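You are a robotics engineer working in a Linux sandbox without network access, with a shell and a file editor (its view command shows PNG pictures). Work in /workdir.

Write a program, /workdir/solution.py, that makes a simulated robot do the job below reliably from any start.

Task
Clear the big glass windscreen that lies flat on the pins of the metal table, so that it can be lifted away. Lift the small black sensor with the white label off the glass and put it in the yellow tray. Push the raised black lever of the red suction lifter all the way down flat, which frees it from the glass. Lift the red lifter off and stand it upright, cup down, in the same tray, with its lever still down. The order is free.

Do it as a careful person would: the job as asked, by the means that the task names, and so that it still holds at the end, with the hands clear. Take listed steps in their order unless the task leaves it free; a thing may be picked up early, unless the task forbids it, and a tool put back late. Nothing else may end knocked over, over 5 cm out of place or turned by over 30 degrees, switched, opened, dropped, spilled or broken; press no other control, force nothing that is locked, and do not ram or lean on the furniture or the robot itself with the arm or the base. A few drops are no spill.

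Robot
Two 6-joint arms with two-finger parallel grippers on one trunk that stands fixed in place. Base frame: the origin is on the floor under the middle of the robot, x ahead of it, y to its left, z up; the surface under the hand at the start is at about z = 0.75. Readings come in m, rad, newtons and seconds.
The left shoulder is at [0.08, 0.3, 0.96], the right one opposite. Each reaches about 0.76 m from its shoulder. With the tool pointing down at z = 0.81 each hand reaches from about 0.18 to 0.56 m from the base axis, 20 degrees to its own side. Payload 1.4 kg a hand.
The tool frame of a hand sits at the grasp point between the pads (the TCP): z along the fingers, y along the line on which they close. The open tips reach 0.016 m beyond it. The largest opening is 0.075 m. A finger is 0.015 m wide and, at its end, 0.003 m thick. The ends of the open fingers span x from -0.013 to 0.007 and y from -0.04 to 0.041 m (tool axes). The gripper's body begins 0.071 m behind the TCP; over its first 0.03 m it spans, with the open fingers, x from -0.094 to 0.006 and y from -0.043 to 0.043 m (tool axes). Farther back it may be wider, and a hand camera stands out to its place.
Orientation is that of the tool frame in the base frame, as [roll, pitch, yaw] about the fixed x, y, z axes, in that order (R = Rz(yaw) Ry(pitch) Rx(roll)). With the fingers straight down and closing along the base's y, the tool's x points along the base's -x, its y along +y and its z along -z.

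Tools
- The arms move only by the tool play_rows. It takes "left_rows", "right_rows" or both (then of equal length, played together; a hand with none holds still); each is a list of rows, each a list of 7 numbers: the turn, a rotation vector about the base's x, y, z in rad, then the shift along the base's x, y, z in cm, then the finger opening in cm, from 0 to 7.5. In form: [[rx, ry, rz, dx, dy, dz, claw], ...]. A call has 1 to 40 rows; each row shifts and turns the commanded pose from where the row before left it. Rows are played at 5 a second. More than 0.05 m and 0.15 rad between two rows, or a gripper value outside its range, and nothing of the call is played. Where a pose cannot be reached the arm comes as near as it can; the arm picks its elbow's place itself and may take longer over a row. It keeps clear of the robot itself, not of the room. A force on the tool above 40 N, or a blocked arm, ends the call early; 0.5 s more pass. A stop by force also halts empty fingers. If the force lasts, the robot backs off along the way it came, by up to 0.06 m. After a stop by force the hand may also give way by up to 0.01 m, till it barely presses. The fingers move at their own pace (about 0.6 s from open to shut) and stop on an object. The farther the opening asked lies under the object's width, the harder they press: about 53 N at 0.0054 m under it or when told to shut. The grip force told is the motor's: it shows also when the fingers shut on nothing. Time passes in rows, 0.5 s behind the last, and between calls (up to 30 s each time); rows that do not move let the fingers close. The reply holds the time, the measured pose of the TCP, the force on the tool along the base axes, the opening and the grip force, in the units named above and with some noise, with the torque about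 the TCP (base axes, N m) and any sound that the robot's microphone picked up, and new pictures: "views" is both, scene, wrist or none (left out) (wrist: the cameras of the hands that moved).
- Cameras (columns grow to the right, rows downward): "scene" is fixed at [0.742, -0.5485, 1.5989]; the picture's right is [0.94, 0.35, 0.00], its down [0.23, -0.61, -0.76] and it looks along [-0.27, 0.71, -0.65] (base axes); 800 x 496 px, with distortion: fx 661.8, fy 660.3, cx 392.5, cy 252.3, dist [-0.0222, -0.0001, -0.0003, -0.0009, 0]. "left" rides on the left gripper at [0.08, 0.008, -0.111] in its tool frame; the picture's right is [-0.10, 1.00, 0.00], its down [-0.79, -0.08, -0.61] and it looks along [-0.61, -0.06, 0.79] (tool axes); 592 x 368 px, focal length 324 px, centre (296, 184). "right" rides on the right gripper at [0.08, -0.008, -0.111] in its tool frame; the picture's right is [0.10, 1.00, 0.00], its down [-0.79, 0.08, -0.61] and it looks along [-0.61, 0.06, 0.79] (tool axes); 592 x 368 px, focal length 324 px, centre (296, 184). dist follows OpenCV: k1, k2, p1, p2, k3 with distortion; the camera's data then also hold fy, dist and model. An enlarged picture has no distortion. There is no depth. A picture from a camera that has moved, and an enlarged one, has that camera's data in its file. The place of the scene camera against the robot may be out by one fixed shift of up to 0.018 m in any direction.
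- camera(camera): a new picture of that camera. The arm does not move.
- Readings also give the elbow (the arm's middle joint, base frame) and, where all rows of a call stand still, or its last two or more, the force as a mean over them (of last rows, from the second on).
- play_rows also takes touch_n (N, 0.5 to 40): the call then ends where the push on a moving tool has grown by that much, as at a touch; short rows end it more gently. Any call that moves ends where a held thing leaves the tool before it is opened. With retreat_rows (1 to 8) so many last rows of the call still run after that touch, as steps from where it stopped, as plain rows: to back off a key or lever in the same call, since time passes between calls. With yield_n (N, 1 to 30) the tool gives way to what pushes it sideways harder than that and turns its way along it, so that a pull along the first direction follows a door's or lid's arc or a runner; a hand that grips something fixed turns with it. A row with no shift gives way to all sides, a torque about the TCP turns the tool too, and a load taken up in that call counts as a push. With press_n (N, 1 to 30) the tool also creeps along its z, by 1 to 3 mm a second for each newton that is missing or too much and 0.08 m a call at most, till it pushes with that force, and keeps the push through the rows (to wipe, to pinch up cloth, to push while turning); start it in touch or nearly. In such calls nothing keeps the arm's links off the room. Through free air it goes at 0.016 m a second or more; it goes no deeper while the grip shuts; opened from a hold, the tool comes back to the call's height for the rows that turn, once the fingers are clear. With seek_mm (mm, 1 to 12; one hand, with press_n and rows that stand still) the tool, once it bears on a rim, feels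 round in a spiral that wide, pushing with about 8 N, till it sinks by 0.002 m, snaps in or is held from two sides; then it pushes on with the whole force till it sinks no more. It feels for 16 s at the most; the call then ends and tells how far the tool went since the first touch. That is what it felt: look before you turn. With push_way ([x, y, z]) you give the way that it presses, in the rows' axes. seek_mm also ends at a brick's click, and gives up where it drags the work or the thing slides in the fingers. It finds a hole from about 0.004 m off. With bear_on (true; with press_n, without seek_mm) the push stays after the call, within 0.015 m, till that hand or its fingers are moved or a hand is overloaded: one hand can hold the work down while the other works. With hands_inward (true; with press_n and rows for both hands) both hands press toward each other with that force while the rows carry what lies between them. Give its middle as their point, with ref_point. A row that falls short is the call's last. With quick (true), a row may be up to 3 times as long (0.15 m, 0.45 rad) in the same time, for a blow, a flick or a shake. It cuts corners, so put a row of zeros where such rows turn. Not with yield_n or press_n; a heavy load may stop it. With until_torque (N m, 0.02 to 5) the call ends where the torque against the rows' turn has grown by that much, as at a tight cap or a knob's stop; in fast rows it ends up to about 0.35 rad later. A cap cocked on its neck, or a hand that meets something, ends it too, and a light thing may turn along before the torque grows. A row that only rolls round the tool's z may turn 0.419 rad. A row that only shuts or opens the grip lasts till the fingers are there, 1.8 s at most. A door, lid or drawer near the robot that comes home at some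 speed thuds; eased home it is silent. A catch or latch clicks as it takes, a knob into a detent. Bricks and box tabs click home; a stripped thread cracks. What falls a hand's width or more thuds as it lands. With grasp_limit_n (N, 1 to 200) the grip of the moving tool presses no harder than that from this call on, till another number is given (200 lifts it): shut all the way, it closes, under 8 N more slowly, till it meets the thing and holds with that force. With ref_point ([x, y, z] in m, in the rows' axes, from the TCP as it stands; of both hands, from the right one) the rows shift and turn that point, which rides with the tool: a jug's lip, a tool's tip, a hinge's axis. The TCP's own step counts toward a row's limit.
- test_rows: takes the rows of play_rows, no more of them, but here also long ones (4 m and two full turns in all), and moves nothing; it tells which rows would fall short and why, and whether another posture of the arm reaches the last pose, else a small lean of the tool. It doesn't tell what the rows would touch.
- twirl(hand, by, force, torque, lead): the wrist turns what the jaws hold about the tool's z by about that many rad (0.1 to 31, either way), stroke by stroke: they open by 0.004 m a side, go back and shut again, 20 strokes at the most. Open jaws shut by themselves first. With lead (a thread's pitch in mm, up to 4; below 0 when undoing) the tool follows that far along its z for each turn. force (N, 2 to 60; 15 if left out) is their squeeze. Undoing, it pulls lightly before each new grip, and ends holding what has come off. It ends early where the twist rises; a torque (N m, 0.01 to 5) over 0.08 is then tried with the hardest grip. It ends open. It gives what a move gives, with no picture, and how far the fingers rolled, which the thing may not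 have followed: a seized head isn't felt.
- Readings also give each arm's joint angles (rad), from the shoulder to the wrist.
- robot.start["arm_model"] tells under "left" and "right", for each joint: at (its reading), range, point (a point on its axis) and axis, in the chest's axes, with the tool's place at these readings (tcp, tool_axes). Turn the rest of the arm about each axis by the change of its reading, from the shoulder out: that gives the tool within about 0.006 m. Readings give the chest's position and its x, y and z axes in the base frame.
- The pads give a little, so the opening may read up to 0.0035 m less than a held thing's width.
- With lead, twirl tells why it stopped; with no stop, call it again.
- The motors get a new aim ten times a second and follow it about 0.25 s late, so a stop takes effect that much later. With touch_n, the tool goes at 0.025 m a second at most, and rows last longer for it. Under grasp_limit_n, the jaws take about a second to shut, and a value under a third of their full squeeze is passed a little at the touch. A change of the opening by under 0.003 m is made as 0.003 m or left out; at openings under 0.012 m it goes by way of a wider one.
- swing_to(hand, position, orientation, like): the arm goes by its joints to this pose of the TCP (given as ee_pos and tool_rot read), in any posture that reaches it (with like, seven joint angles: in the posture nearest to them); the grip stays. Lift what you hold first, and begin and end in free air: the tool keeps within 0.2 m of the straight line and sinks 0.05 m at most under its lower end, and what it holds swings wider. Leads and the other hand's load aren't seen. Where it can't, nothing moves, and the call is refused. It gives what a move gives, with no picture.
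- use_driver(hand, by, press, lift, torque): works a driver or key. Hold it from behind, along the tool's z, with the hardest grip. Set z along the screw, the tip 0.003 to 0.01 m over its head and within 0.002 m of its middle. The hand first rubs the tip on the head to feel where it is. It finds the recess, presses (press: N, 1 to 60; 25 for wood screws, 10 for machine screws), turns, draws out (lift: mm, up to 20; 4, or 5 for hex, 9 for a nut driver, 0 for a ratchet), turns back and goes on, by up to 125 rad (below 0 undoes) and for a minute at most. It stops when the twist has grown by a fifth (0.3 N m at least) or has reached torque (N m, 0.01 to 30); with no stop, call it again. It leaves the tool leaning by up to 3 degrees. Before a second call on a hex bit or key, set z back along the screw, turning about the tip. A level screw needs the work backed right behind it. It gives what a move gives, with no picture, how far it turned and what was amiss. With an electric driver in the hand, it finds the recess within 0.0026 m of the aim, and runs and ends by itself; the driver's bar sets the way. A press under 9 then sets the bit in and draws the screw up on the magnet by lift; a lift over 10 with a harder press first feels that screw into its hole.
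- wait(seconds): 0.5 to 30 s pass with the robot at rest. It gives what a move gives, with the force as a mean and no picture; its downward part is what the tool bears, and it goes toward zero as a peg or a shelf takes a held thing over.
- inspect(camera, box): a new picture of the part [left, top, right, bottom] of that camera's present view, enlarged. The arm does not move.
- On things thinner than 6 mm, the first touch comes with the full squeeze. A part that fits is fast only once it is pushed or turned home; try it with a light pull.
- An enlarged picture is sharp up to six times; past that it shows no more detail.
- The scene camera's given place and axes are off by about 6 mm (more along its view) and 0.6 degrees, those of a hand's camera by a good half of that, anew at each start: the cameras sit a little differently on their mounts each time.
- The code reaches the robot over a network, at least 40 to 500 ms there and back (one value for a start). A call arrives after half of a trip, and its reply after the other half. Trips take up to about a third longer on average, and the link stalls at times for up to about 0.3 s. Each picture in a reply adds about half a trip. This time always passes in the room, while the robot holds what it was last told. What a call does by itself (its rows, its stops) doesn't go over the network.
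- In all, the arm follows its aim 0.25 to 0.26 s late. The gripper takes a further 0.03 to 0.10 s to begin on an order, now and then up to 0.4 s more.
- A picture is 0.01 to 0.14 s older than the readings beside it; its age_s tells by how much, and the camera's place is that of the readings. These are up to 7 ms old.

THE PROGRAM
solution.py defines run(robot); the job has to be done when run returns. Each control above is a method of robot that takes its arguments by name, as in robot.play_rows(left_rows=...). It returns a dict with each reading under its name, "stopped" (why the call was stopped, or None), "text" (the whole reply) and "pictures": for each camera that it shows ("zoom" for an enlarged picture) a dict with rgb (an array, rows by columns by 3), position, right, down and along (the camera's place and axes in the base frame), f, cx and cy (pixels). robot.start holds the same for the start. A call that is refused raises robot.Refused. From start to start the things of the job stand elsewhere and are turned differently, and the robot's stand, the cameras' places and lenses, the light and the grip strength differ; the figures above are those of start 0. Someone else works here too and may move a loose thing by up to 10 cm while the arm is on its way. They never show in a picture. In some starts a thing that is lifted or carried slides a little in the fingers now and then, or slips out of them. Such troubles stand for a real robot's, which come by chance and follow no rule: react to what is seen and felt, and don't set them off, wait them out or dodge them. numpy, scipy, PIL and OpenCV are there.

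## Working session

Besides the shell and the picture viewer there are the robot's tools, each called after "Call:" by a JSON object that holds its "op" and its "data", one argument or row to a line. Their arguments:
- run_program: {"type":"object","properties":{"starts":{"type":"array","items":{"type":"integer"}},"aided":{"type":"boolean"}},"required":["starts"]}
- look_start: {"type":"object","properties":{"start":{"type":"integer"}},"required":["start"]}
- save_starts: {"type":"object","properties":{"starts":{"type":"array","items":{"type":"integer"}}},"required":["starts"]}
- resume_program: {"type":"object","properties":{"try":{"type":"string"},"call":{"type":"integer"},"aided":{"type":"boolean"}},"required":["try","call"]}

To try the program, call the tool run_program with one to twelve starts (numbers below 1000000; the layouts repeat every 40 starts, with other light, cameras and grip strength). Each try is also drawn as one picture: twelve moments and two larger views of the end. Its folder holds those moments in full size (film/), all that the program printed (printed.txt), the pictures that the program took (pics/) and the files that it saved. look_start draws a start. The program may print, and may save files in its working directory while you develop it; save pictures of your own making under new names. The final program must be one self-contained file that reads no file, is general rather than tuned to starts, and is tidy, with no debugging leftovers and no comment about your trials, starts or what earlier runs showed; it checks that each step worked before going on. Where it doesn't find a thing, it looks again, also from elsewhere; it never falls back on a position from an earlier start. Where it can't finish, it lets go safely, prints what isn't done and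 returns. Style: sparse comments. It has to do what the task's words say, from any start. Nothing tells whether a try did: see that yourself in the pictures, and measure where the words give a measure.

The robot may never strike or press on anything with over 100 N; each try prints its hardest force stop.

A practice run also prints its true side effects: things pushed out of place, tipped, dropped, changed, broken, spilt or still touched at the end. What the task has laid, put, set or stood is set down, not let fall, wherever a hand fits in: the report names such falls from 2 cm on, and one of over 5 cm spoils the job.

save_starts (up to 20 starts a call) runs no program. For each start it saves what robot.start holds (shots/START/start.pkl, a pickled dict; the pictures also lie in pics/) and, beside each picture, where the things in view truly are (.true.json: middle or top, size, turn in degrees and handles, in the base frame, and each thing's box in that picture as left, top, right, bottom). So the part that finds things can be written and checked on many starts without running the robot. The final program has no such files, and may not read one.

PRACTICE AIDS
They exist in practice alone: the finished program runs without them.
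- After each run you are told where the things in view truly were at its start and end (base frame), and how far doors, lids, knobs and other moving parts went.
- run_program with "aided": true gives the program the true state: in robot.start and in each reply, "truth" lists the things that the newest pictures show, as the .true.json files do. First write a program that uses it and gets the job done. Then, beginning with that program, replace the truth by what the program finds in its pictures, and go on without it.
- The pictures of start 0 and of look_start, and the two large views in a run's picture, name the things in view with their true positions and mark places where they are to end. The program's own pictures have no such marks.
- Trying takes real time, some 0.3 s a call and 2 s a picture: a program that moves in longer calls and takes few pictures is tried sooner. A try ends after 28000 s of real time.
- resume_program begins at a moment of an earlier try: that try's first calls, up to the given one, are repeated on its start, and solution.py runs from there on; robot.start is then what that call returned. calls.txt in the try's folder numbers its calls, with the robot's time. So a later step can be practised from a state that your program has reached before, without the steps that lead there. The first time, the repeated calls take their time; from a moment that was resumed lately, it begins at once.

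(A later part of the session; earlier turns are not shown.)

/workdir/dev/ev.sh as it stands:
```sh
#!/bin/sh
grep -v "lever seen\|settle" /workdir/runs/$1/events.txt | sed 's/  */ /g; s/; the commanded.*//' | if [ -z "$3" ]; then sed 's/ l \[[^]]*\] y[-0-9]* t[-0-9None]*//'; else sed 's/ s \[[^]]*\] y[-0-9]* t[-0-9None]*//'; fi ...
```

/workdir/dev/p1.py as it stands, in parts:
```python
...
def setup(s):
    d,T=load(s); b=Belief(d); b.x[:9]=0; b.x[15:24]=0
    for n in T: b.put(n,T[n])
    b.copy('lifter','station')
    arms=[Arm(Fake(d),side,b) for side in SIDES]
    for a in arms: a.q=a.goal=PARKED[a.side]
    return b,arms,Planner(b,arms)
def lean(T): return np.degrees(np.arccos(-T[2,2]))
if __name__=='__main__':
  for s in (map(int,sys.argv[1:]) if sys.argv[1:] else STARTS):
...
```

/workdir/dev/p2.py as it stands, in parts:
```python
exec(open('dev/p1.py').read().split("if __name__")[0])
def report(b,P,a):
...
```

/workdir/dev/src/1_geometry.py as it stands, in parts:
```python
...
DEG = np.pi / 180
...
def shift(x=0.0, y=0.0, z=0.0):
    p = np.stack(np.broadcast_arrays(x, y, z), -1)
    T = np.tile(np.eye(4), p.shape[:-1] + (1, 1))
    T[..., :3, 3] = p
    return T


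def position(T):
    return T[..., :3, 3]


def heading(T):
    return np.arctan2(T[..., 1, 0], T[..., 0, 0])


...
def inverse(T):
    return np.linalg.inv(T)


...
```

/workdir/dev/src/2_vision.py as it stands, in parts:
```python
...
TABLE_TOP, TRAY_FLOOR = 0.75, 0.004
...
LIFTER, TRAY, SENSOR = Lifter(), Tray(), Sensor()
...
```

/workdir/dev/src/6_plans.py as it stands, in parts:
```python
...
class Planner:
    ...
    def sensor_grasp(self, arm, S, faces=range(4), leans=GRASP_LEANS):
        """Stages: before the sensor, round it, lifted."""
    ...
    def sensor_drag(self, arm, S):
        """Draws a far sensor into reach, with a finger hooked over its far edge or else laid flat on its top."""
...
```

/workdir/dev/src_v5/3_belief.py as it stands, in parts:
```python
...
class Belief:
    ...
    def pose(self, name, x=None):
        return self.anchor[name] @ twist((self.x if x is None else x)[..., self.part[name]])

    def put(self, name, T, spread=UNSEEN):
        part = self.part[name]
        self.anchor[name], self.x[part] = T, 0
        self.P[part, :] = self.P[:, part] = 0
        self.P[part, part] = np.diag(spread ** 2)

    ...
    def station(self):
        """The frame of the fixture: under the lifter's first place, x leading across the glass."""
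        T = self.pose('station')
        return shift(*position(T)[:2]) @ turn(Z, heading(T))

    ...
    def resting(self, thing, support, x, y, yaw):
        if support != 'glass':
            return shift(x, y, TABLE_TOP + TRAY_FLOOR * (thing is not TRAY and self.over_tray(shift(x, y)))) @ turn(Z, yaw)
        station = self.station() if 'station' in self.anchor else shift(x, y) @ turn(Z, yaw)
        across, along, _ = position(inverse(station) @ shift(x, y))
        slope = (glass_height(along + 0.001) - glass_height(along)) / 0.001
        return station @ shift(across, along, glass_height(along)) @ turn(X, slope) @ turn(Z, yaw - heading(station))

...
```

Call:
{"op": "run_program", "data": {
  "starts": [42,43,44,45,46,48,49,50,51,52,53,54],
  "aided": true
}}

```text
start 42: the program ran to its end; ended at 345 s after 134 calls; force stops 0; side effects: none; picture: runs/036_start42/film.png
truly, at the start (base frame, m): rain sensor middle [0.689, -0.125, 0.982], turned 113.0 degrees; kit tray top [0.306, 0.012, 0.754], turned -8.0 degrees; red lifter lever middle [0.554, 0.056, 1.014], turned to 51.9 degrees (shut 0.0, open 52.0); suction lifter middle [0.57, 0.056, 1.005], turned -90.0 degrees; near stop roller middle [0.444, -0.24, 0.901], turned to 0.0 degrees (shut 0.0, open 360.0); kit tray middle [0.306, 0.012, 0.767], turned -8.0 degrees; far stop roller middle [0.444, -0.61, 0.901], turned to 0.0 degrees (shut 0.0, open 360.0)
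truly, at the end (base frame, m): rain sensor middle [0.243, -0.014, 0.765], turned -164.0 degrees; kit tray top [0.31, 0.01, 0.754], turned -8.0 degrees; red lifter lever middle [0.311, 0.006, 0.791], turned to -0.0 degrees (shut 0.0, open 52.0); suction lifter middle [0.338, 0.01, 0.802], turned -82.0 degrees; far stop roller middle [0.444, -0.61, 0.901], turned to 0.0 degrees (shut 0.0, open 360.0); near stop roller middle [0.444, -0.24, 0.901], turned to 0.0 degrees (shut 0.0, open 360.0)
truly, parts that move: red lifter lever turns from 0 (shut) to 52 (open) degrees: 51.9 at the start, -0 to 51.9 on the way, -0 at the end; near stop roller turns from 0 (shut) to 360 (open) degrees: 0 at the start, 0 to 0 on the way, 0 at the end; far stop roller turns from 0 (shut) to 360 (open) degrees: 0 at the start, 0 to 0 on the way, 0 at the end
Done.
calls 134 time 344.0 cpu 66

start 43: the program ran to its end; ended at 331 s after 140 calls; force stops 0; side effects: none; picture: runs/036_start43/film.png
truly, at the start (base frame, m): rain sensor middle [0.498, -0.595, 0.984], turned 113.0 degrees; kit tray top [0.338, -0.165, 0.754], turned 37.0 degrees; red lifter lever middle [0.573, -0.352, 1.014], turned to 51.9 degrees (shut 0.0, open 52.0); suction lifter middle [0.584, -0.364, 1.005], turned -135.0 degrees; near stop roller middle [0.286, -0.484, 0.901], turned to 0.0 degrees (shut 0.0, open 360.0); far stop roller middle [0.024, -0.745, 0.901], turned to 0.0 degrees (shut 0.0, open 360.0)
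truly, at the end (base frame, m): rain sensor middle [0.409, -0.147, 0.765], turned -157.0 degrees; kit tray top [0.341, -0.166, 0.754], turned 37.0 degrees; red lifter lever middle [0.306, -0.156, 0.791], turned to -0.0 degrees (shut 0.0, open 52.0); suction lifter middle [0.323, -0.176, 0.802], turned -141.0 degrees; near stop roller middle [0.286, -0.484, 0.901], turned to 0.0 degrees (shut 0.0, open 360.0); far stop roller middle [0.024, -0.745, 0.901], turned to 0.0 degrees (shut 0.0, open 360.0); black-edged windscreen middle [0.554, -0.899, 0.937], turned 135.0 degrees
truly, parts that move: red lifter lever turns from 0 (shut) to 52 (open) degrees: 51.9 at the start, -0 to 51.9 on the way, -0 at the end; near stop roller turns from 0 (shut) to 360 (open) degrees: 0 at the start, 0 to 0 on the way, 0 at the end; far stop roller turns from 0 (shut) to 360 (open) degrees: 0 at the start, 0 to 0 on the way, 0 at the end; glass feeler slides from 0 (shut) to 25 (open) mm: 10.8 at the start, 10.8 to 10.8 on the way, 10.8 at the end
Done.
calls 140 time 330.7 cpu 47

start 44: the program ran to its end; ended at 220 s after 106 calls; force stops 0; side effects: none; picture: runs/036_start44/film.png
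truly, at the start (base frame, m): rain sensor middle [0.413, -0.598, 0.984], turned -34.0 degrees; kit tray top [0.395, -0.04, 0.754], turned -51.0 degrees; red lifter lever middle [0.503, -0.352, 1.014], turned to 51.9 degrees (shut 0.0, open 52.0); suction lifter middle [0.513, -0.364, 1.005], turned -135.0 degrees; near stop roller middle [0.215, -0.484, 0.901], turned to 0.0 degrees (shut 0.0, open 360.0); kit tray middle [0.395, -0.04, 0.767], turned -51.0 degrees
truly, at the end (base frame, m): rain sensor middle [0.461, -0.071, 0.765], turned -39.0 degrees; kit tray top [0.395, -0.04, 0.754], turned -51.0 degrees; red lifter lever middle [0.361, -0.004, 0.791], turned to -0.0 degrees (shut 0.0, open 52.0); suction lifter middle [0.38, -0.023, 0.802], turned -133.0 degrees; near stop roller middle [0.215, -0.484, 0.901], turned to 0.0 degrees (shut 0.0, open 360.0); black-edged windscreen middle [0.483, -0.899, 0.937], turned 135.0 degrees; far stop roller middle [-0.047, -0.745, 0.901], turned to 0.0 degrees (shut 0.0, open 360.0)
truly, parts that move: red lifter lever turns from 0 (shut) to 52 (open) degrees: 51.9 at the start, -0 to 51.9 on the way, -0 at the end; near stop roller turns from 0 (shut) to 360 (open) degrees: 0 at the start, 0 to 0 on the way, 0 at the end; far stop roller turns from 0 (shut) to 360 (open) degrees: 0 at the start, 0 to 0 on the way, 0 at the end; glass feeler slides from 0 (shut) to 25 (open) mm: 10.8 at the start, 10.8 to 10.8 on the way, 10.8 at the end
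Done.
calls 106 time 219.8 cpu 26

start 45: the program ran to its end; ended at 373 s after 148 calls; force stops 0; side effects: none; picture: runs/036_start45/film.png
truly, at the start (base frame, m): rain sensor middle [0.674, -0.148, 0.983], turned 49.0 degrees; kit tray top [0.429, 0.039, 0.754], turned 49.0 degrees; red lifter lever middle [0.604, 0.056, 1.014], turned to 51.9 degrees (shut 0.0, open 52.0); suction lifter middle [0.62, 0.056, 1.005], turned -90.0 degrees; near stop roller middle [0.494, -0.24, 0.901], turned to 0.0 degrees (shut 0.0, open 360.0); kit tray middle [0.429, 0.039, 0.767], turned 49.0 degrees; far stop roller middle [0.494, -0.61, 0.901], turned to 0.0 degrees (shut 0.0, open 360.0); glass feeler middle [0.74, 0.37, 0.88], slid to 0.0108 (shut 0.0, open 0.025)
truly, at the end (base frame, m): rain sensor middle [0.373, 0.011, 0.765], turned -157.0 degrees; kit tray top [0.431, 0.039, 0.754], turned 49.0 degrees; red lifter lever middle [0.436, 0.052, 0.791], turned to -0.0 degrees (shut 0.0, open 52.0); suction lifter middle [0.463, 0.049, 0.802], turned -96.0 degrees; far stop roller middle [0.494, -0.61, 0.901], turned to 0.0 degrees (shut 0.0, open 360.0)
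truly, parts that move: red lifter lever turns from 0 (shut) to 52 (open) degrees: 51.9 at the start, 0 to 51.9 on the way, -0 at the end; near stop roller turns from 0 (shut) to 360 (open) degrees: 0 at the start, 0 to 0 on the way, 0 at the end; far stop roller turns from 0 (shut) to 360 (open) degrees: 0 at the start, 0 to 0 on the way, 0 at the end; glass feeler slides from 0 (shut) to 25 (open) mm: 10.8 at the start, 10.8 to 10.8 on the way, 10.8 at the end
Done.
calls 148 time 372.7 cpu 55

start 46: the program ran to its end; ended at 487 s after 183 calls; force stops 0; side effects: none; picture: runs/036_start46/film.png
truly, at the start (base frame, m): rain sensor middle [0.711, -0.119, 0.984], turned 31.0 degrees; kit tray top [0.296, 0.306, 0.754], turned 21.0 degrees; red lifter lever middle [0.604, 0.106, 1.014], turned to 51.9 degrees (shut 0.0, open 52.0); suction lifter middle [0.62, 0.106, 1.005], turned -90.0 degrees; kit tray middle [0.296, 0.306, 0.767], turned 21.0 degrees; near stop roller middle [0.494, -0.19, 0.901], turned to 0.0 degrees (shut 0.0, open 360.0); far stop roller middle [0.494, -0.56, 0.901], turned to 0.0 degrees (shut 0.0, open 360.0)
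truly, at the end (base frame, m): rain sensor middle [0.342, 0.364, 0.765], turned 46.0 degrees; kit tray top [0.297, 0.311, 0.754], turned 22.0 degrees; red lifter lever middle [0.265, 0.272, 0.791], turned to -0.0 degrees (shut 0.0, open 52.0); suction lifter middle [0.274, 0.297, 0.802], turned -21.0 degrees; far stop roller middle [0.494, -0.56, 0.901], turned to 0.0 degrees (shut 0.0, open 360.0)
truly, parts that move: red lifter lever turns from 0 (shut) to 52 (open) degrees: 51.9 at the start, 0 to 51.9 on the way, -0 at the end; near stop roller turns from 0 (shut) to 360 (open) degrees: 0 at the start, 0 to 0 on the way, 0 at the end; far stop roller turns from 0 (shut) to 360 (open) degrees: 0 at the start, 0 to 0 on the way, 0 at the end
Done.
calls 183 time 486.9 cpu 98

start 48: the program ran to its end; ended at 297 s after 130 calls; force stops 0; side effects: none; picture: runs/036_start48/film.png
truly, at the start (base frame, m): rain sensor middle [0.637, -0.07, 0.981], turned 150.0 degrees; kit tray top [0.393, 0.033, 0.754], turned 79.0 degrees; red lifter lever middle [0.654, 0.106, 1.014], turned to 51.9 degrees (shut 0.0, open 52.0); suction lifter middle [0.67, 0.106, 1.005], turned -90.0 degrees; near stop roller middle [0.544, -0.19, 0.901], turned to 0.0 degrees (shut 0.0, open 360.0); far stop roller middle [0.544, -0.56, 0.901], turned to 0.0 degrees (shut 0.0, open 360.0); kit tray middle [0.393, 0.033, 0.767], turned 79.0 degrees
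truly, at the end (base frame, m): rain sensor middle [0.419, -0.041, 0.765], turned -101.0 degrees; kit tray top [0.4, 0.027, 0.754], turned 79.0 degrees; red lifter lever middle [0.383, 0.042, 0.791], turned to -0.0 degrees (shut 0.0, open 52.0); suction lifter middle [0.41, 0.046, 0.802], turned -81.0 degrees; far stop roller middle [0.544, -0.56, 0.901], turned to 0.0 degrees (shut 0.0, open 360.0)
truly, parts that move: red lifter lever turns from 0 (shut) to 52 (open) degrees: 51.9 at the start, -0 to 51.9 on the way, -0 at the end; near stop roller turns from 0 (shut) to 360 (open) degrees: 0 at the start, 0 to 0 on the way, 0 at the end; far stop roller turns from 0 (shut) to 360 (open) degrees: 0 at the start, 0 to 0 on the way, 0 at the end; glass feeler slides from 0 (shut) to 25 (open) mm: 10.8 at the start, 10.8 to 10.8 on the way, 10.8 at the end
Done.
calls 130 time 296.7 cpu 31

start 49: the program ran to its end; ended at 342 s after 135 calls; force stops 0; side effects: none; picture: runs/036_start49/film.png
truly, at the start (base frame, m): rain sensor middle [0.673, -0.112, 0.983], turned -76.0 degrees; kit tray top [0.347, -0.077, 0.754], turned -76.0 degrees; red lifter lever middle [0.604, 0.106, 1.014], turned to 51.9 degrees (shut 0.0, open 52.0); suction lifter middle [0.62, 0.106, 1.005], turned -90.0 degrees; near stop roller middle [0.494, -0.19, 0.901], turned to 0.0 degrees (shut 0.0, open 360.0); kit tray middle [0.347, -0.077, 0.767], turned -76.0 degrees; far stop roller middle [0.494, -0.56, 0.901], turned to 0.0 degrees (shut 0.0, open 360.0)
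truly, at the end (base frame, m): rain sensor middle [0.301, -0.028, 0.765], turned -50.0 degrees; kit tray top [0.347, -0.077, 0.754], turned -76.0 degrees; red lifter lever middle [0.339, -0.099, 0.791], turned to -0.0 degrees (shut 0.0, open 52.0); suction lifter middle [0.365, -0.104, 0.802], turned -102.0 degrees; far stop roller middle [0.494, -0.56, 0.901], turned to 0.0 degrees (shut 0.0, open 360.0)
truly, parts that move: red lifter lever turns from 0 (shut) to 52 (open) degrees: 51.9 at the start, -0 to 51.9 on the way, -0 at the end; near stop roller turns from 0 (shut) to 360 (open) degrees: 0 at the start, 0 to 0 on the way, 0 at the end; far stop roller turns from 0 (shut) to 360 (open) degrees: 0 at the start, 0 to 0 on the way, 0 at the end
Done.
calls 135 time 341.8 cpu 52

start 50: the program ran to its end; ended at 462 s after 185 calls; force stops 0; side effects: none; picture: runs/036_start50/film.png
truly, at the start (base frame, m): rain sensor middle [0.775, -0.146, 0.983], turned 123.0 degrees; kit tray top [0.349, -0.053, 0.754], turned -87.0 degrees; red lifter lever middle [0.654, 0.056, 1.014], turned to 51.9 degrees (shut 0.0, open 52.0); suction lifter middle [0.67, 0.056, 1.005], turned -90.0 degrees; near stop roller middle [0.544, -0.24, 0.901], turned to 0.0 degrees (shut 0.0, open 360.0); kit tray middle [0.349, -0.053, 0.767], turned -87.0 degrees; far stop roller middle [0.544, -0.61, 0.901], turned to 0.0 degrees (shut 0.0, open 360.0)
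truly, at the end (base frame, m): rain sensor middle [0.32, 0.011, 0.765], turned 113.0 degrees; kit tray top [0.352, -0.052, 0.754], turned -87.0 degrees; red lifter lever middle [0.333, -0.085, 0.791], turned to -0.0 degrees (shut 0.0, open 52.0); suction lifter middle [0.36, -0.08, 0.802], turned -79.0 degrees; far stop roller middle [0.544, -0.61, 0.901], turned to 0.0 degrees (shut 0.0, open 360.0)
truly, parts that move: red lifter lever turns from 0 (shut) to 52 (open) degrees: 51.9 at the start, -0 to 51.9 on the way, -0 at the end; near stop roller turns from 0 (shut) to 360 (open) degrees: 0 at the start, 0 to 0 on the way, 0 at the end; far stop roller turns from 0 (shut) to 360 (open) degrees: 0 at the start, 0 to 0 on the way, 0 at the end; glass feeler slides from 0 (shut) to 25 (open) mm: 10.8 at the start, 10.8 to 10.8 on the way, 10.8 at the end
Done.
calls 185 time 461.4 cpu 77

start 51: the program ran to its end; ended at 345 s after 131 calls; force stops 0; side effects: none; picture: runs/036_start51/film.png
truly, at the start (base frame, m): rain sensor middle [0.636, -0.149, 0.985], turned 173.0 degrees; kit tray top [0.364, 0.184, 0.754], turned 158.0 degrees; red lifter lever middle [0.604, 0.106, 1.014], turned to 51.9 degrees (shut 0.0, open 52.0); suction lifter middle [0.62, 0.106, 1.005], turned -90.0 degrees; near stop roller middle [0.494, -0.19, 0.901], turned to 0.0 degrees (shut 0.0, open 360.0); kit tray middle [0.364, 0.184, 0.767], turned 158.0 degrees; far stop roller middle [0.494, -0.56, 0.901], turned to 0.0 degrees (shut 0.0, open 360.0)
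truly, at the end (base frame, m): rain sensor middle [0.298, 0.179, 0.765], turned -86.0 degrees; kit tray top [0.364, 0.185, 0.754], turned 158.0 degrees; red lifter lever middle [0.384, 0.163, 0.791], turned to -0.0 degrees (shut 0.0, open 52.0); suction lifter middle [0.397, 0.187, 0.802], turned -28.0 degrees; far stop roller middle [0.494, -0.56, 0.901], turned to 0.0 degrees (shut 0.0, open 360.0)
truly, parts that move: red lifter lever turns from 0 (shut) to 52 (open) degrees: 51.9 at the start, -0 to 51.9 on the way, -0 at the end; near stop roller turns from 0 (shut) to 360 (open) degrees: 0 at the start, 0 to 0 on the way, 0 at the end; far stop roller turns from 0 (shut) to 360 (open) degrees: 0 at the start, 0 to 0 on the way, 0 at the end
Done.
calls 131 time 344.3 cpu 37

start 52: the program ran to its end; ended at 366 s after 139 calls; force stops 0; side effects: none; picture: runs/036_start52/film.png
truly, at the start (base frame, m): rain sensor middle [0.698, -0.09, 0.982], turned 139.0 degrees; kit tray top [0.439, -0.052, 0.754], turned 59.0 degrees; red lifter lever middle [0.654, 0.106, 1.014], turned to 51.9 degrees (shut 0.0, open 52.0); suction lifter middle [0.67, 0.106, 1.005], turned -90.0 degrees; near stop roller middle [0.544, -0.19, 0.901], turned to 0.0 degrees (shut 0.0, open 360.0); kit tray middle [0.439, -0.052, 0.767], turned 59.0 degrees; far stop roller middle [0.544, -0.56, 0.901], turned to 0.0 degrees (shut 0.0, open 360.0)
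truly, at the end (base frame, m): rain sensor middle [0.434, -0.133, 0.765], turned -122.0 degrees; kit tray top [0.444, -0.056, 0.754], turned 58.0 degrees; red lifter lever middle [0.432, -0.028, 0.791], turned to -0.0 degrees (shut 0.0, open 52.0); suction lifter middle [0.457, -0.037, 0.802], turned -111.0 degrees; far stop roller middle [0.544, -0.56, 0.901], turned to 0.0 degrees (shut 0.0, open 360.0)
truly, parts that move: red lifter lever turns from 0 (shut) to 52 (open) degrees: 51.9 at the start, -0 to 51.9 on the way, -0 at the end; near stop roller turns from 0 (shut) to 360 (open) degrees: 0 at the start, 0 to 0 on the way, 0 at the end; far stop roller turns from 0 (shut) to 360 (open) degrees: 0 at the start, 0 to 0 on the way, 0 at the end; glass feeler slides from 0 (shut) to 25 (open) mm: 10.8 at the start, 10.8 to 10.8 on the way, 10.8 at the end
Done.
calls 139 time 364.9 cpu 47

start 53: the program ran to its end; ended at 339 s after 139 calls; force stops 0; side effects: none; picture: runs/036_start53/film.png
truly, at the start (base frame, m): rain sensor middle [0.737, 0.063, 0.979], turned -111.0 degrees; kit tray top [0.403, 0.262, 0.754], turned -7.0 degrees; red lifter lever middle [0.604, 0.206, 1.014], turned to 51.9 degrees (shut 0.0, open 52.0); suction lifter middle [0.62, 0.206, 1.005], turned -90.0 degrees; kit tray middle [0.403, 0.262, 0.767], turned -7.0 degrees; far stop roller middle [0.494, -0.46, 0.901], turned to 0.0 degrees (shut 0.0, open 360.0); near stop roller middle [0.494, -0.09, 0.901], turned to 0.0 degrees (shut 0.0, open 360.0)
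truly, at the end (base frame, m): rain sensor middle [0.343, 0.234, 0.765], turned -96.0 degrees; red lifter lever middle [0.429, 0.248, 0.791], turned to -0.0 degrees (shut 0.0, open 52.0); suction lifter middle [0.436, 0.273, 0.802], turned -16.0 degrees
truly, parts that move: red lifter lever turns from 0 (shut) to 52 (open) degrees: 51.9 at the start, -0 to 51.9 on the way, -0 at the end; far stop roller turns from 0 (shut) to 360 (open) degrees: 0 at the start, 0 to 0 on the way, 0 at the end; near stop roller turns from 0 (shut) to 360 (open) degrees: 0 at the start, 0 to 0 on the way, 0 at the end; glass feeler slides from 0 (shut) to 25 (open) mm: 10.8 at the start, 10.8 to 10.8 on the way, 10.8 at the end
Done.
calls 139 time 338.9 cpu 50

start 54: the program ran to its end; ended at 427 s after 162 calls; force stops 0; side effects: none; picture: runs/036_start54/film.png
truly, at the start (base frame, m): rain sensor middle [0.74, -0.12, 0.984], turned -125.0 degrees; kit tray top [0.387, 0.025, 0.754], turned 39.0 degrees; red lifter lever middle [0.604, 0.106, 1.014], turned to 51.9 degrees (shut 0.0, open 52.0); suction lifter middle [0.62, 0.106, 1.005], turned -90.0 degrees; near stop roller middle [0.494, -0.19, 0.901], turned to 0.0 degrees (shut 0.0, open 360.0); far stop roller middle [0.494, -0.56, 0.901], turned to 0.0 degrees (shut 0.0, open 360.0); kit tray middle [0.387, 0.025, 0.767], turned 39.0 degrees; glass feeler middle [0.74, 0.42, 0.88], slid to 0.0108 (shut 0.0, open 0.025)
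truly, at the end (base frame, m): rain sensor middle [0.314, 0.006, 0.765], turned -135.0 degrees; kit tray top [0.385, 0.022, 0.754], turned 39.0 degrees; red lifter lever middle [0.39, 0.044, 0.791], turned to -0.0 degrees (shut 0.0, open 52.0); suction lifter middle [0.414, 0.031, 0.802], turned -118.0 degrees
truly, parts that move: red lifter lever turns from 0 (shut) to 52 (open) degrees: 51.9 at the start, -0 to 51.9 on the way, -0 at the end; near stop roller turns from 0 (shut) to 360 (open) degrees: 0 at the start, 0 to 0 on the way, 0 at the end; far stop roller turns from 0 (shut) to 360 (open) degrees: 0 at the start, 0 to 0 on the way, 0 at the end; glass feeler slides from 0 (shut) to 25 (open) mm: 10.8 at the start, 10.8 to 10.8 on the way, 10.8 at the end
Done.
calls 162 time 426.8 cpu 70
```

View /workdir/runs/036_start46/film.png

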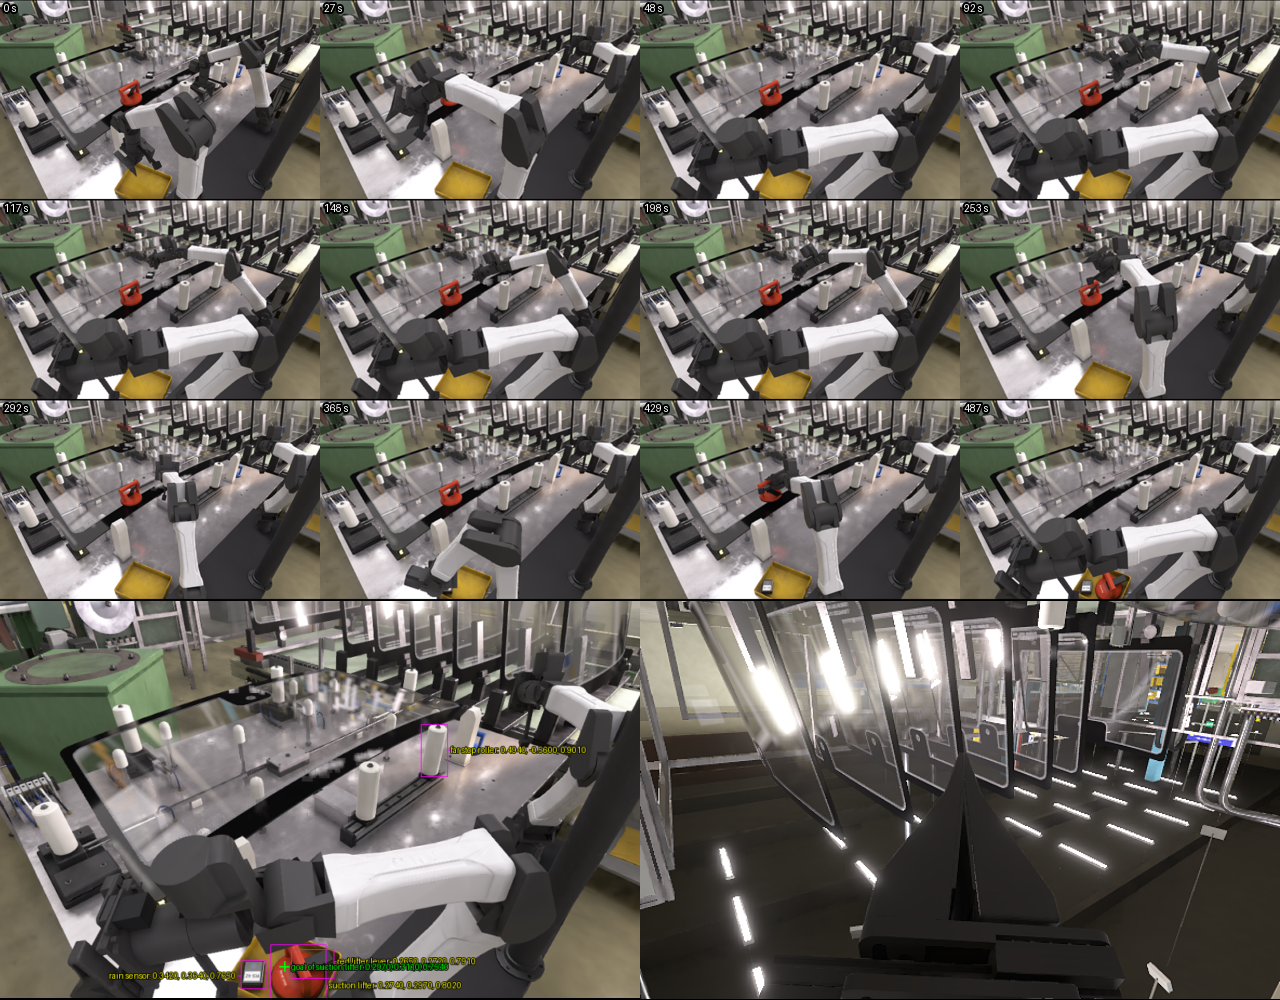

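```bash
cd /workdir && dev/ev.sh 031_start36 110-400 | grep -v "sight\|slide\|travel" | cut -c1-120 | head -40; cat dev/lib.py | head -30
```

```text
120 332.8 grip 0.048 0.0483 s [512 -59 977] y-42 t4 tray[30 4]
121 335.6 LOOK lifter
123 337.7 FETCH_SENSOR
123 337.7 LOOK sensor
126 352.6 SETBACK in fetch_sensor the right arm cannot get at the sensor
126 352.6 FETCH_SENSOR
126 352.6 LOOK sensor
128 357.9 SETBACK in fetch_sensor the right arm cannot get at the sensor
128 357.9 FETCH_SENSOR
128 357.9 LOOK sensor
130 361.2 SETBACK in fetch_sensor the right arm cannot get at the sensor
130 361.2 FETCH_SENSOR
130 361.2 LOOK sensor
132 364.4 SETBACK in fetch_sensor the right arm cannot get at the sensor
132 364.4 FETCH_SENSOR
132 364.4 LOOK sensor
134 368.4 SETBACK in fetch_sensor the right arm cannot get at the sensor
134 368.4 FETCH_SENSOR
134 368.4 LOOK sensor
136 371.6 SETBACK in fetch_sensor the right arm cannot get at the sensor
136 371.6 FETCH_SENSOR
136 371.6 LOOK sensor
138 374.9 SETBACK in fetch_sensor the right arm cannot get at the sensor
138 374.9 FETCH_SENSOR
138 374.9 LOOK sensor
140 382.7 SETBACK in fetch_sensor the right arm cannot get at the sensor
140 382.7 FETCH_SENSOR
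140 382.7 LOOK sensor
142 385.9 SETBACK in fetch_sensor the right arm cannot get at the sensor
145 397.4 left [-0.4 0.7 0.7 -0.8 -0.9 -2.8] [-0.3 2.7 7.8] [-0.2 0.3 0.1] [-1.7 -2.4 6.2]
145 397.4 right [-0.5 0.2 -0.4 0.4 -2.1 -0.5] [ 0. -6.2 1.5] [ 0.2 -0.6 0.3] [-2. -0.6 4.2]
import glob,pickle,json,sys,time
for f in sorted(glob.glob('/workdir/dev/src/[1-6]*.py')): exec(compile(open(f).read(),f,'exec'))
np.set_printoptions(precision=1,suppress=True,linewidth=200)
from PIL import Image
STARTS=[s for s in range(40) if s!=7]
def load(s):
    d=pickle.load(open(f'/workdir/shots/{s}/start.pkl','rb')); T=[]
    for c in ('left','right','scene'): T+=json.load(open(f'/workdir/shots/{s}/pics/000_{c}.true.json'))['things']
    return d,true_poses(T)
def true_poses(things):
    T={}
    for x in things: T[x['name']]={**T.get(x['name'],{}),**x}
    o={}
    if 'suction lifter' in T:
        t=T['suction lifter']; R=turn(Z,(t['yaw']+90)*DEG)@turn(X,-5.8*DEG if t['centre'][2]>0.9 else 0); o['lifter']=placed(R,t['centre'],(0,0,0.0485))
    if 'kit tray' in T:
        t=T['kit tray']; o['tray']=shift(*t.get('centre',t.get('top'))[:2],0.75)@turn(Z,t['yaw']*DEG)
    if 'rain sensor' in T:
        t=T['rain sensor']; a=heading(o['lifter']) if 'lifter' in o else 0
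        o['sensor']=placed(turn(Z,a)@turn(X,-t['tilt']*DEG)@turn(Z,t['yaw']*DEG-a),t['centre'],(0,0,0.011))
    return o
def perr(A,B,two=True):
    a=(heading(A)-heading(B))/DEG; m=180 if two else 360
    return np.r_[1000*(position(A)-position(B)),(a+m/2)%m-m/2]
SENSOR_BOX=[corners([0,0,0.011],[.023,.028,.011])]
def overlay(view,b,names=('lifter','tray','sensor')):
    im=view.rgb.copy()
    for n,parts in(('lifter',LIFTER_RED),('tray',TRAY_YELLOW),('sensor',SENSOR_BOX)):
        if n in b.anchor and n in names:
            for p in parts:
```

```bash
cd /workdir && cat > /tmp/cov.py <<'E'
import sys
args=sys.argv[1:]; sys.argv=sys.argv[:1]
src=open('dev/p1.py').read().split("if __name__")[0]; exec(src)
rng=np.random.default_rng(0)
for s in map(int,args):
    b,arms,P=setup(s); st=b.station(); b.put('lifter',b.pose('tray')@shift(0.026,0,TRAY_FLOOR)); P.lever=0
    print('start',s,position(st)*1000, 'sensor at',1000*position(inverse(st)@b.pose('sensor')))
    for across in (-0.07,-0.05,-0.02,0.02,0.06,0.1,0.14):
        o='%5.2f '%across
        for along in (-0.1,-0.15,-0.2,-0.25,-0.3,-0.35):
            for yaw in (0,45):
                S=b.resting(SENSOR,'glass',*position(st@shift(across,along))[:2],heading(st)+(yaw+rng.uniform(-10,10))*DEG)
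                g=min(P.sensor_grasp(a,S).cost for a in arms)
                d=min(P.sensor_drag(a,S).cost for a in arms) if g>4 else np.inf
                o+=' g%d'%min(g,9) if g<=d and np.isfinite(g) else ' d%d'%min(d,9) if np.isfinite(d) else ' --'
            o+=' |'
        print(o,flush=True)
E
(OMP_NUM_THREADS=1 python3 /tmp/cov.py 36 9 4 > /tmp/c1.txt &  OMP_NUM_THREADS=1 python3 /tmp/cov.py 10 0 3 > /tmp/c2.txt; wait); cat /tmp/c1.txt /tmp/c2.txt
```

```text
start 36 [570.   51.1   0. ] sensor at [  43.  -208.5  972. ]
-0.07  g0 g0 | g0 g0 | g0 g0 | g0 g0 | g0 g0 | g0 g0 |
-0.05  g0 g0 | g0 g0 | g0 g0 | g0 g0 | g0 g0 | g0 g0 |
-0.02  g1 g1 | g0 g1 | g1 g1 | g0 g0 | g0 g0 | g0 g0 |
 0.02  g1 g1 | g1 g2 | g1 g2 | g2 g1 | g0 g1 | g0 g1 |
 0.06  d1 d1 | d1 d1 | g1 g1 | d1 d1 | g1 g1 | g1 g1 |
 0.10  d1 d1 | d1 d1 | d1 d1 | d1 d1 | g1 g2 | g1 g2 |
 0.14  d1 d2 | d1 d1 | d1 d1 | d1 d1 | d1 d1 | d1 d1 |
start 9 [620.  101.1   0. ] sensor at [  53.  -213.5  972. ]
-0.07  g1 g0 | g1 g1 | g1 g1 | g0 g0 | g0 g1 | g0 g0 |
-0.05  g1 g1 | g1 g1 | g1 g1 | g0 g1 | g0 g1 | g0 g1 |
-0.02  g1 g1 | g1 g1 | g1 g2 | g1 g1 | g0 g1 | g1 g1 |
 0.02  g1 g2 | g1 g2 | g1 g3 | d1 g1 | g2 g1 | g1 g1 |
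 0.06  d1 d1 | d1 d2 | d1 d1 | d1 d1 | d1 d1 | g1 d1 |
 0.10  d2 d3 | d2 d2 | d1 d2 | d1 d1 | d1 d1 | d1 d1 |
 0.14  d5 d5 | d5 d6 | d3 d3 | d2 d3 | d2 d2 | d2 d2 |
start 4 [ 509.5 -367.5    0. ] sensor at [  94.8 -231.7  973. ]
-0.07  g0 g0 | g0 g0 | g0 g0 | g0 g0 | g0 g0 | g0 g0 |
-0.05  g0 g0 | g0 g0 | g0 g0 | g0 g0 | g0 g0 | g0 g0 |
-0.02  g0 g0 | g0 g0 | g0 g0 | g0 g0 | g0 g0 | g0 g0 |
 0.02  g0 g0 | g0 g0 | g0 g0 | g0 g0 | g0 g0 | g0 g0 |
 0.06  g0 g0 | g0 g0 | g1 g1 | g1 g0 | g0 g0 | g0 g0 |
 0.10  g0 g0 | g0 g0 | g2 g0 | g2 g0 | d0 g0 | g0 g0 |
 0.14  g0 g1 | g0 g1 | g0 g1 | g0 g0 | g0 g0 | g0 g1 |
start 10 [670.   51.1   0. ] sensor at [ 105.  -197.5  972. ]
-0.07  g1 g1 | g1 g1 | g1 g1 | g1 g1 | g0 g1 | g1 g1 |
-0.05  g1 g1 | g1 g1 | g1 g2 | g1 g1 | g1 g1 | g1 g1 |
-0.02  g1 g1 | g1 g2 | g1 g2 | g1 g1 | g1 g1 | g1 g1 |
 0.02  g2 g3 | g1 g2 | g1 g3 | g2 g2 | g2 g2 | g1 g2 |
 0.06  d3 d3 | d2 d2 | d1 d2 | d1 d2 | d1 d2 | d1 d1 |
 0.10  d5 d6 | d5 d6 | d3 d3 | d3 d3 | d2 d2 | d2 d3 |
 0.14  d8 d8 | d7 d7 | d6 d6 | d6 d6 | d5 d6 | d5 d6 |
start 0 [720.  101.1   0. ] sensor at [  64.  -144.9  969. ]
-0.07  g1 g1 | g1 g1 | g1 g2 | g2 g2 | g1 g2 | g1 g1 |
-0.05  g2 g1 | g1 g2 | g1 g2 | g1 g2 | g1 g2 | g1 g1 |
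-0.02  g2 g2 | g2 g2 | g2 g3 | g2 g2 | g1 g2 | g1 g1 |
 0.02  d5 d5 | d4 d5 | g3 d4 | d3 d3 | d2 d3 | g2 d2 |
 0.06  d7 d6 | d6 d7 | d5 d7 | d4 d6 | d3 d4 | d3 d3 |
 0.10  -- -- | d9 d9 | d8 d8 | d7 d7 | d6 d7 | d6 d6 |
 0.14  -- -- | -- -- | -- -- | -- -- | -- d9 | -- d9 |
start 3 [ 580.5 -367.5    0. ] sensor at [ 102.5 -219.6  973. ]
-0.07  g0 g0 | g0 g0 | g0 g0 | g0 g0 | g0 g0 | g0 g0 |
-0.05  g0 g0 | g0 g0 | g0 g0 | g0 g0 | g0 g0 | g0 g0 |
-0.02  g0 g0 | g0 g0 | g0 g0 | g0 g0 | g0 g0 | g0 g0 |
 0.02  g0 g0 | g0 g0 | g0 g0 | g0 g0 | g0 g0 | g0 g0 |
 0.06  g0 g0 | g0 g0 | g1 g1 | g0 g0 | g0 g0 | g0 g0 |
 0.10  g1 g1 | d0 g1 | d1 g2 | g2 g1 | g0 g1 | g0 g0 |
 0.14  g1 g1 | g1 g1 | g1 g1 | d1 g1 | g1 g1 | g1 g1 |
```

```bash
cd /workdir && cp -r dev/src dev/src_v6 && cat dev/src/*.py > /tmp/all.py && awk 'length>120{print FILENAME": "FNR": "length}' dev/src/*.py; python3 -m pyflakes /tmp/all.py 2>&1 | head; python3 - <<'E'
import ast,re,collections
s=open('/tmp/all.py').read(); t=ast.parse(s)
names=set()
for n in ast.walk(t):
    if isinstance(n,(ast.FunctionDef,ast.ClassDef)): names.add(n.name)
    if isinstance(n,ast.Name) and isinstance(n.ctx,ast.Store): names.add(n.id)
    if isinstance(n,ast.Attribute) and isinstance(n.ctx,ast.Store): names.add(n.attr)
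    if isinstance(n,ast.arg): names.add(n.arg)
print([n for n in names if len(re.findall(r'\b'+n+r'\b',s))<2])
for f in ast.walk(t):
    if isinstance(f,ast.FunctionDef):
        st={n.id for n in ast.walk(f) if isinstance(n,ast.Name) and isinstance(n.ctx,ast.Store)}|{a.arg for a in f.args.args}
        ld={n.id for n in ast.walk(f) if isinstance(n,ast.Name) and isinstance(n.ctx,ast.Load)}
        u=st-ld-{'_','self'}
        if u: print(f.name,u)
E
```

```text
dev/src/1_geometry.py: 126: 122
dev/src/1_geometry.py: 162: 121
dev/src/2_vision.py: 73: 125
dev/src/2_vision.py: 198: 125
dev/src/2_vision.py: 311: 124
dev/src/3_belief.py: 135: 123
dev/src/3_belief.py: 160: 122
dev/src/3_belief.py: 174: 123
dev/src/4_room.py: 62: 123
dev/src/4_room.py: 85: 121
dev/src/4_room.py: 89: 121
dev/src/4_room.py: 100: 124
dev/src/5_arm.py: 63: 121
dev/src/6_plans.py: 65: 122
dev/src/6_plans.py: 73: 126
dev/src/6_plans.py: 112: 122
dev/src/6_plans.py: 141: 121
dev/src/6_plans.py: 143: 131
dev/src/6_plans.py: 153: 129
dev/src/6_plans.py: 173: 126
dev/src/6_plans.py: 185: 124
dev/src/6_plans.py: 194: 121
dev/src/6_plans.py: 236: 123
dev/src/6_plans.py: 245: 125
dev/src/6_plans.py: 247: 134
dev/src/6_plans.py: 248: 128
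dev/src/6_plans.py: 252: 137
dev/src/6_plans.py: 268: 138
dev/src/6_plans.py: 271: 142
dev/src/6_plans.py: 274: 121
dev/src/6_plans.py: 297: 126
dev/src/7_job.py: 85: 124
dev/src/7_job.py: 110: 127
dev/src/7_job.py: 112: 127
dev/src/7_job.py: 115: 121
dev/src/7_job.py: 186: 123
dev/src/7_job.py: 233: 124
dev/src/7_job.py: 385: 124
python3.13: No module named pyflakes
[]
```

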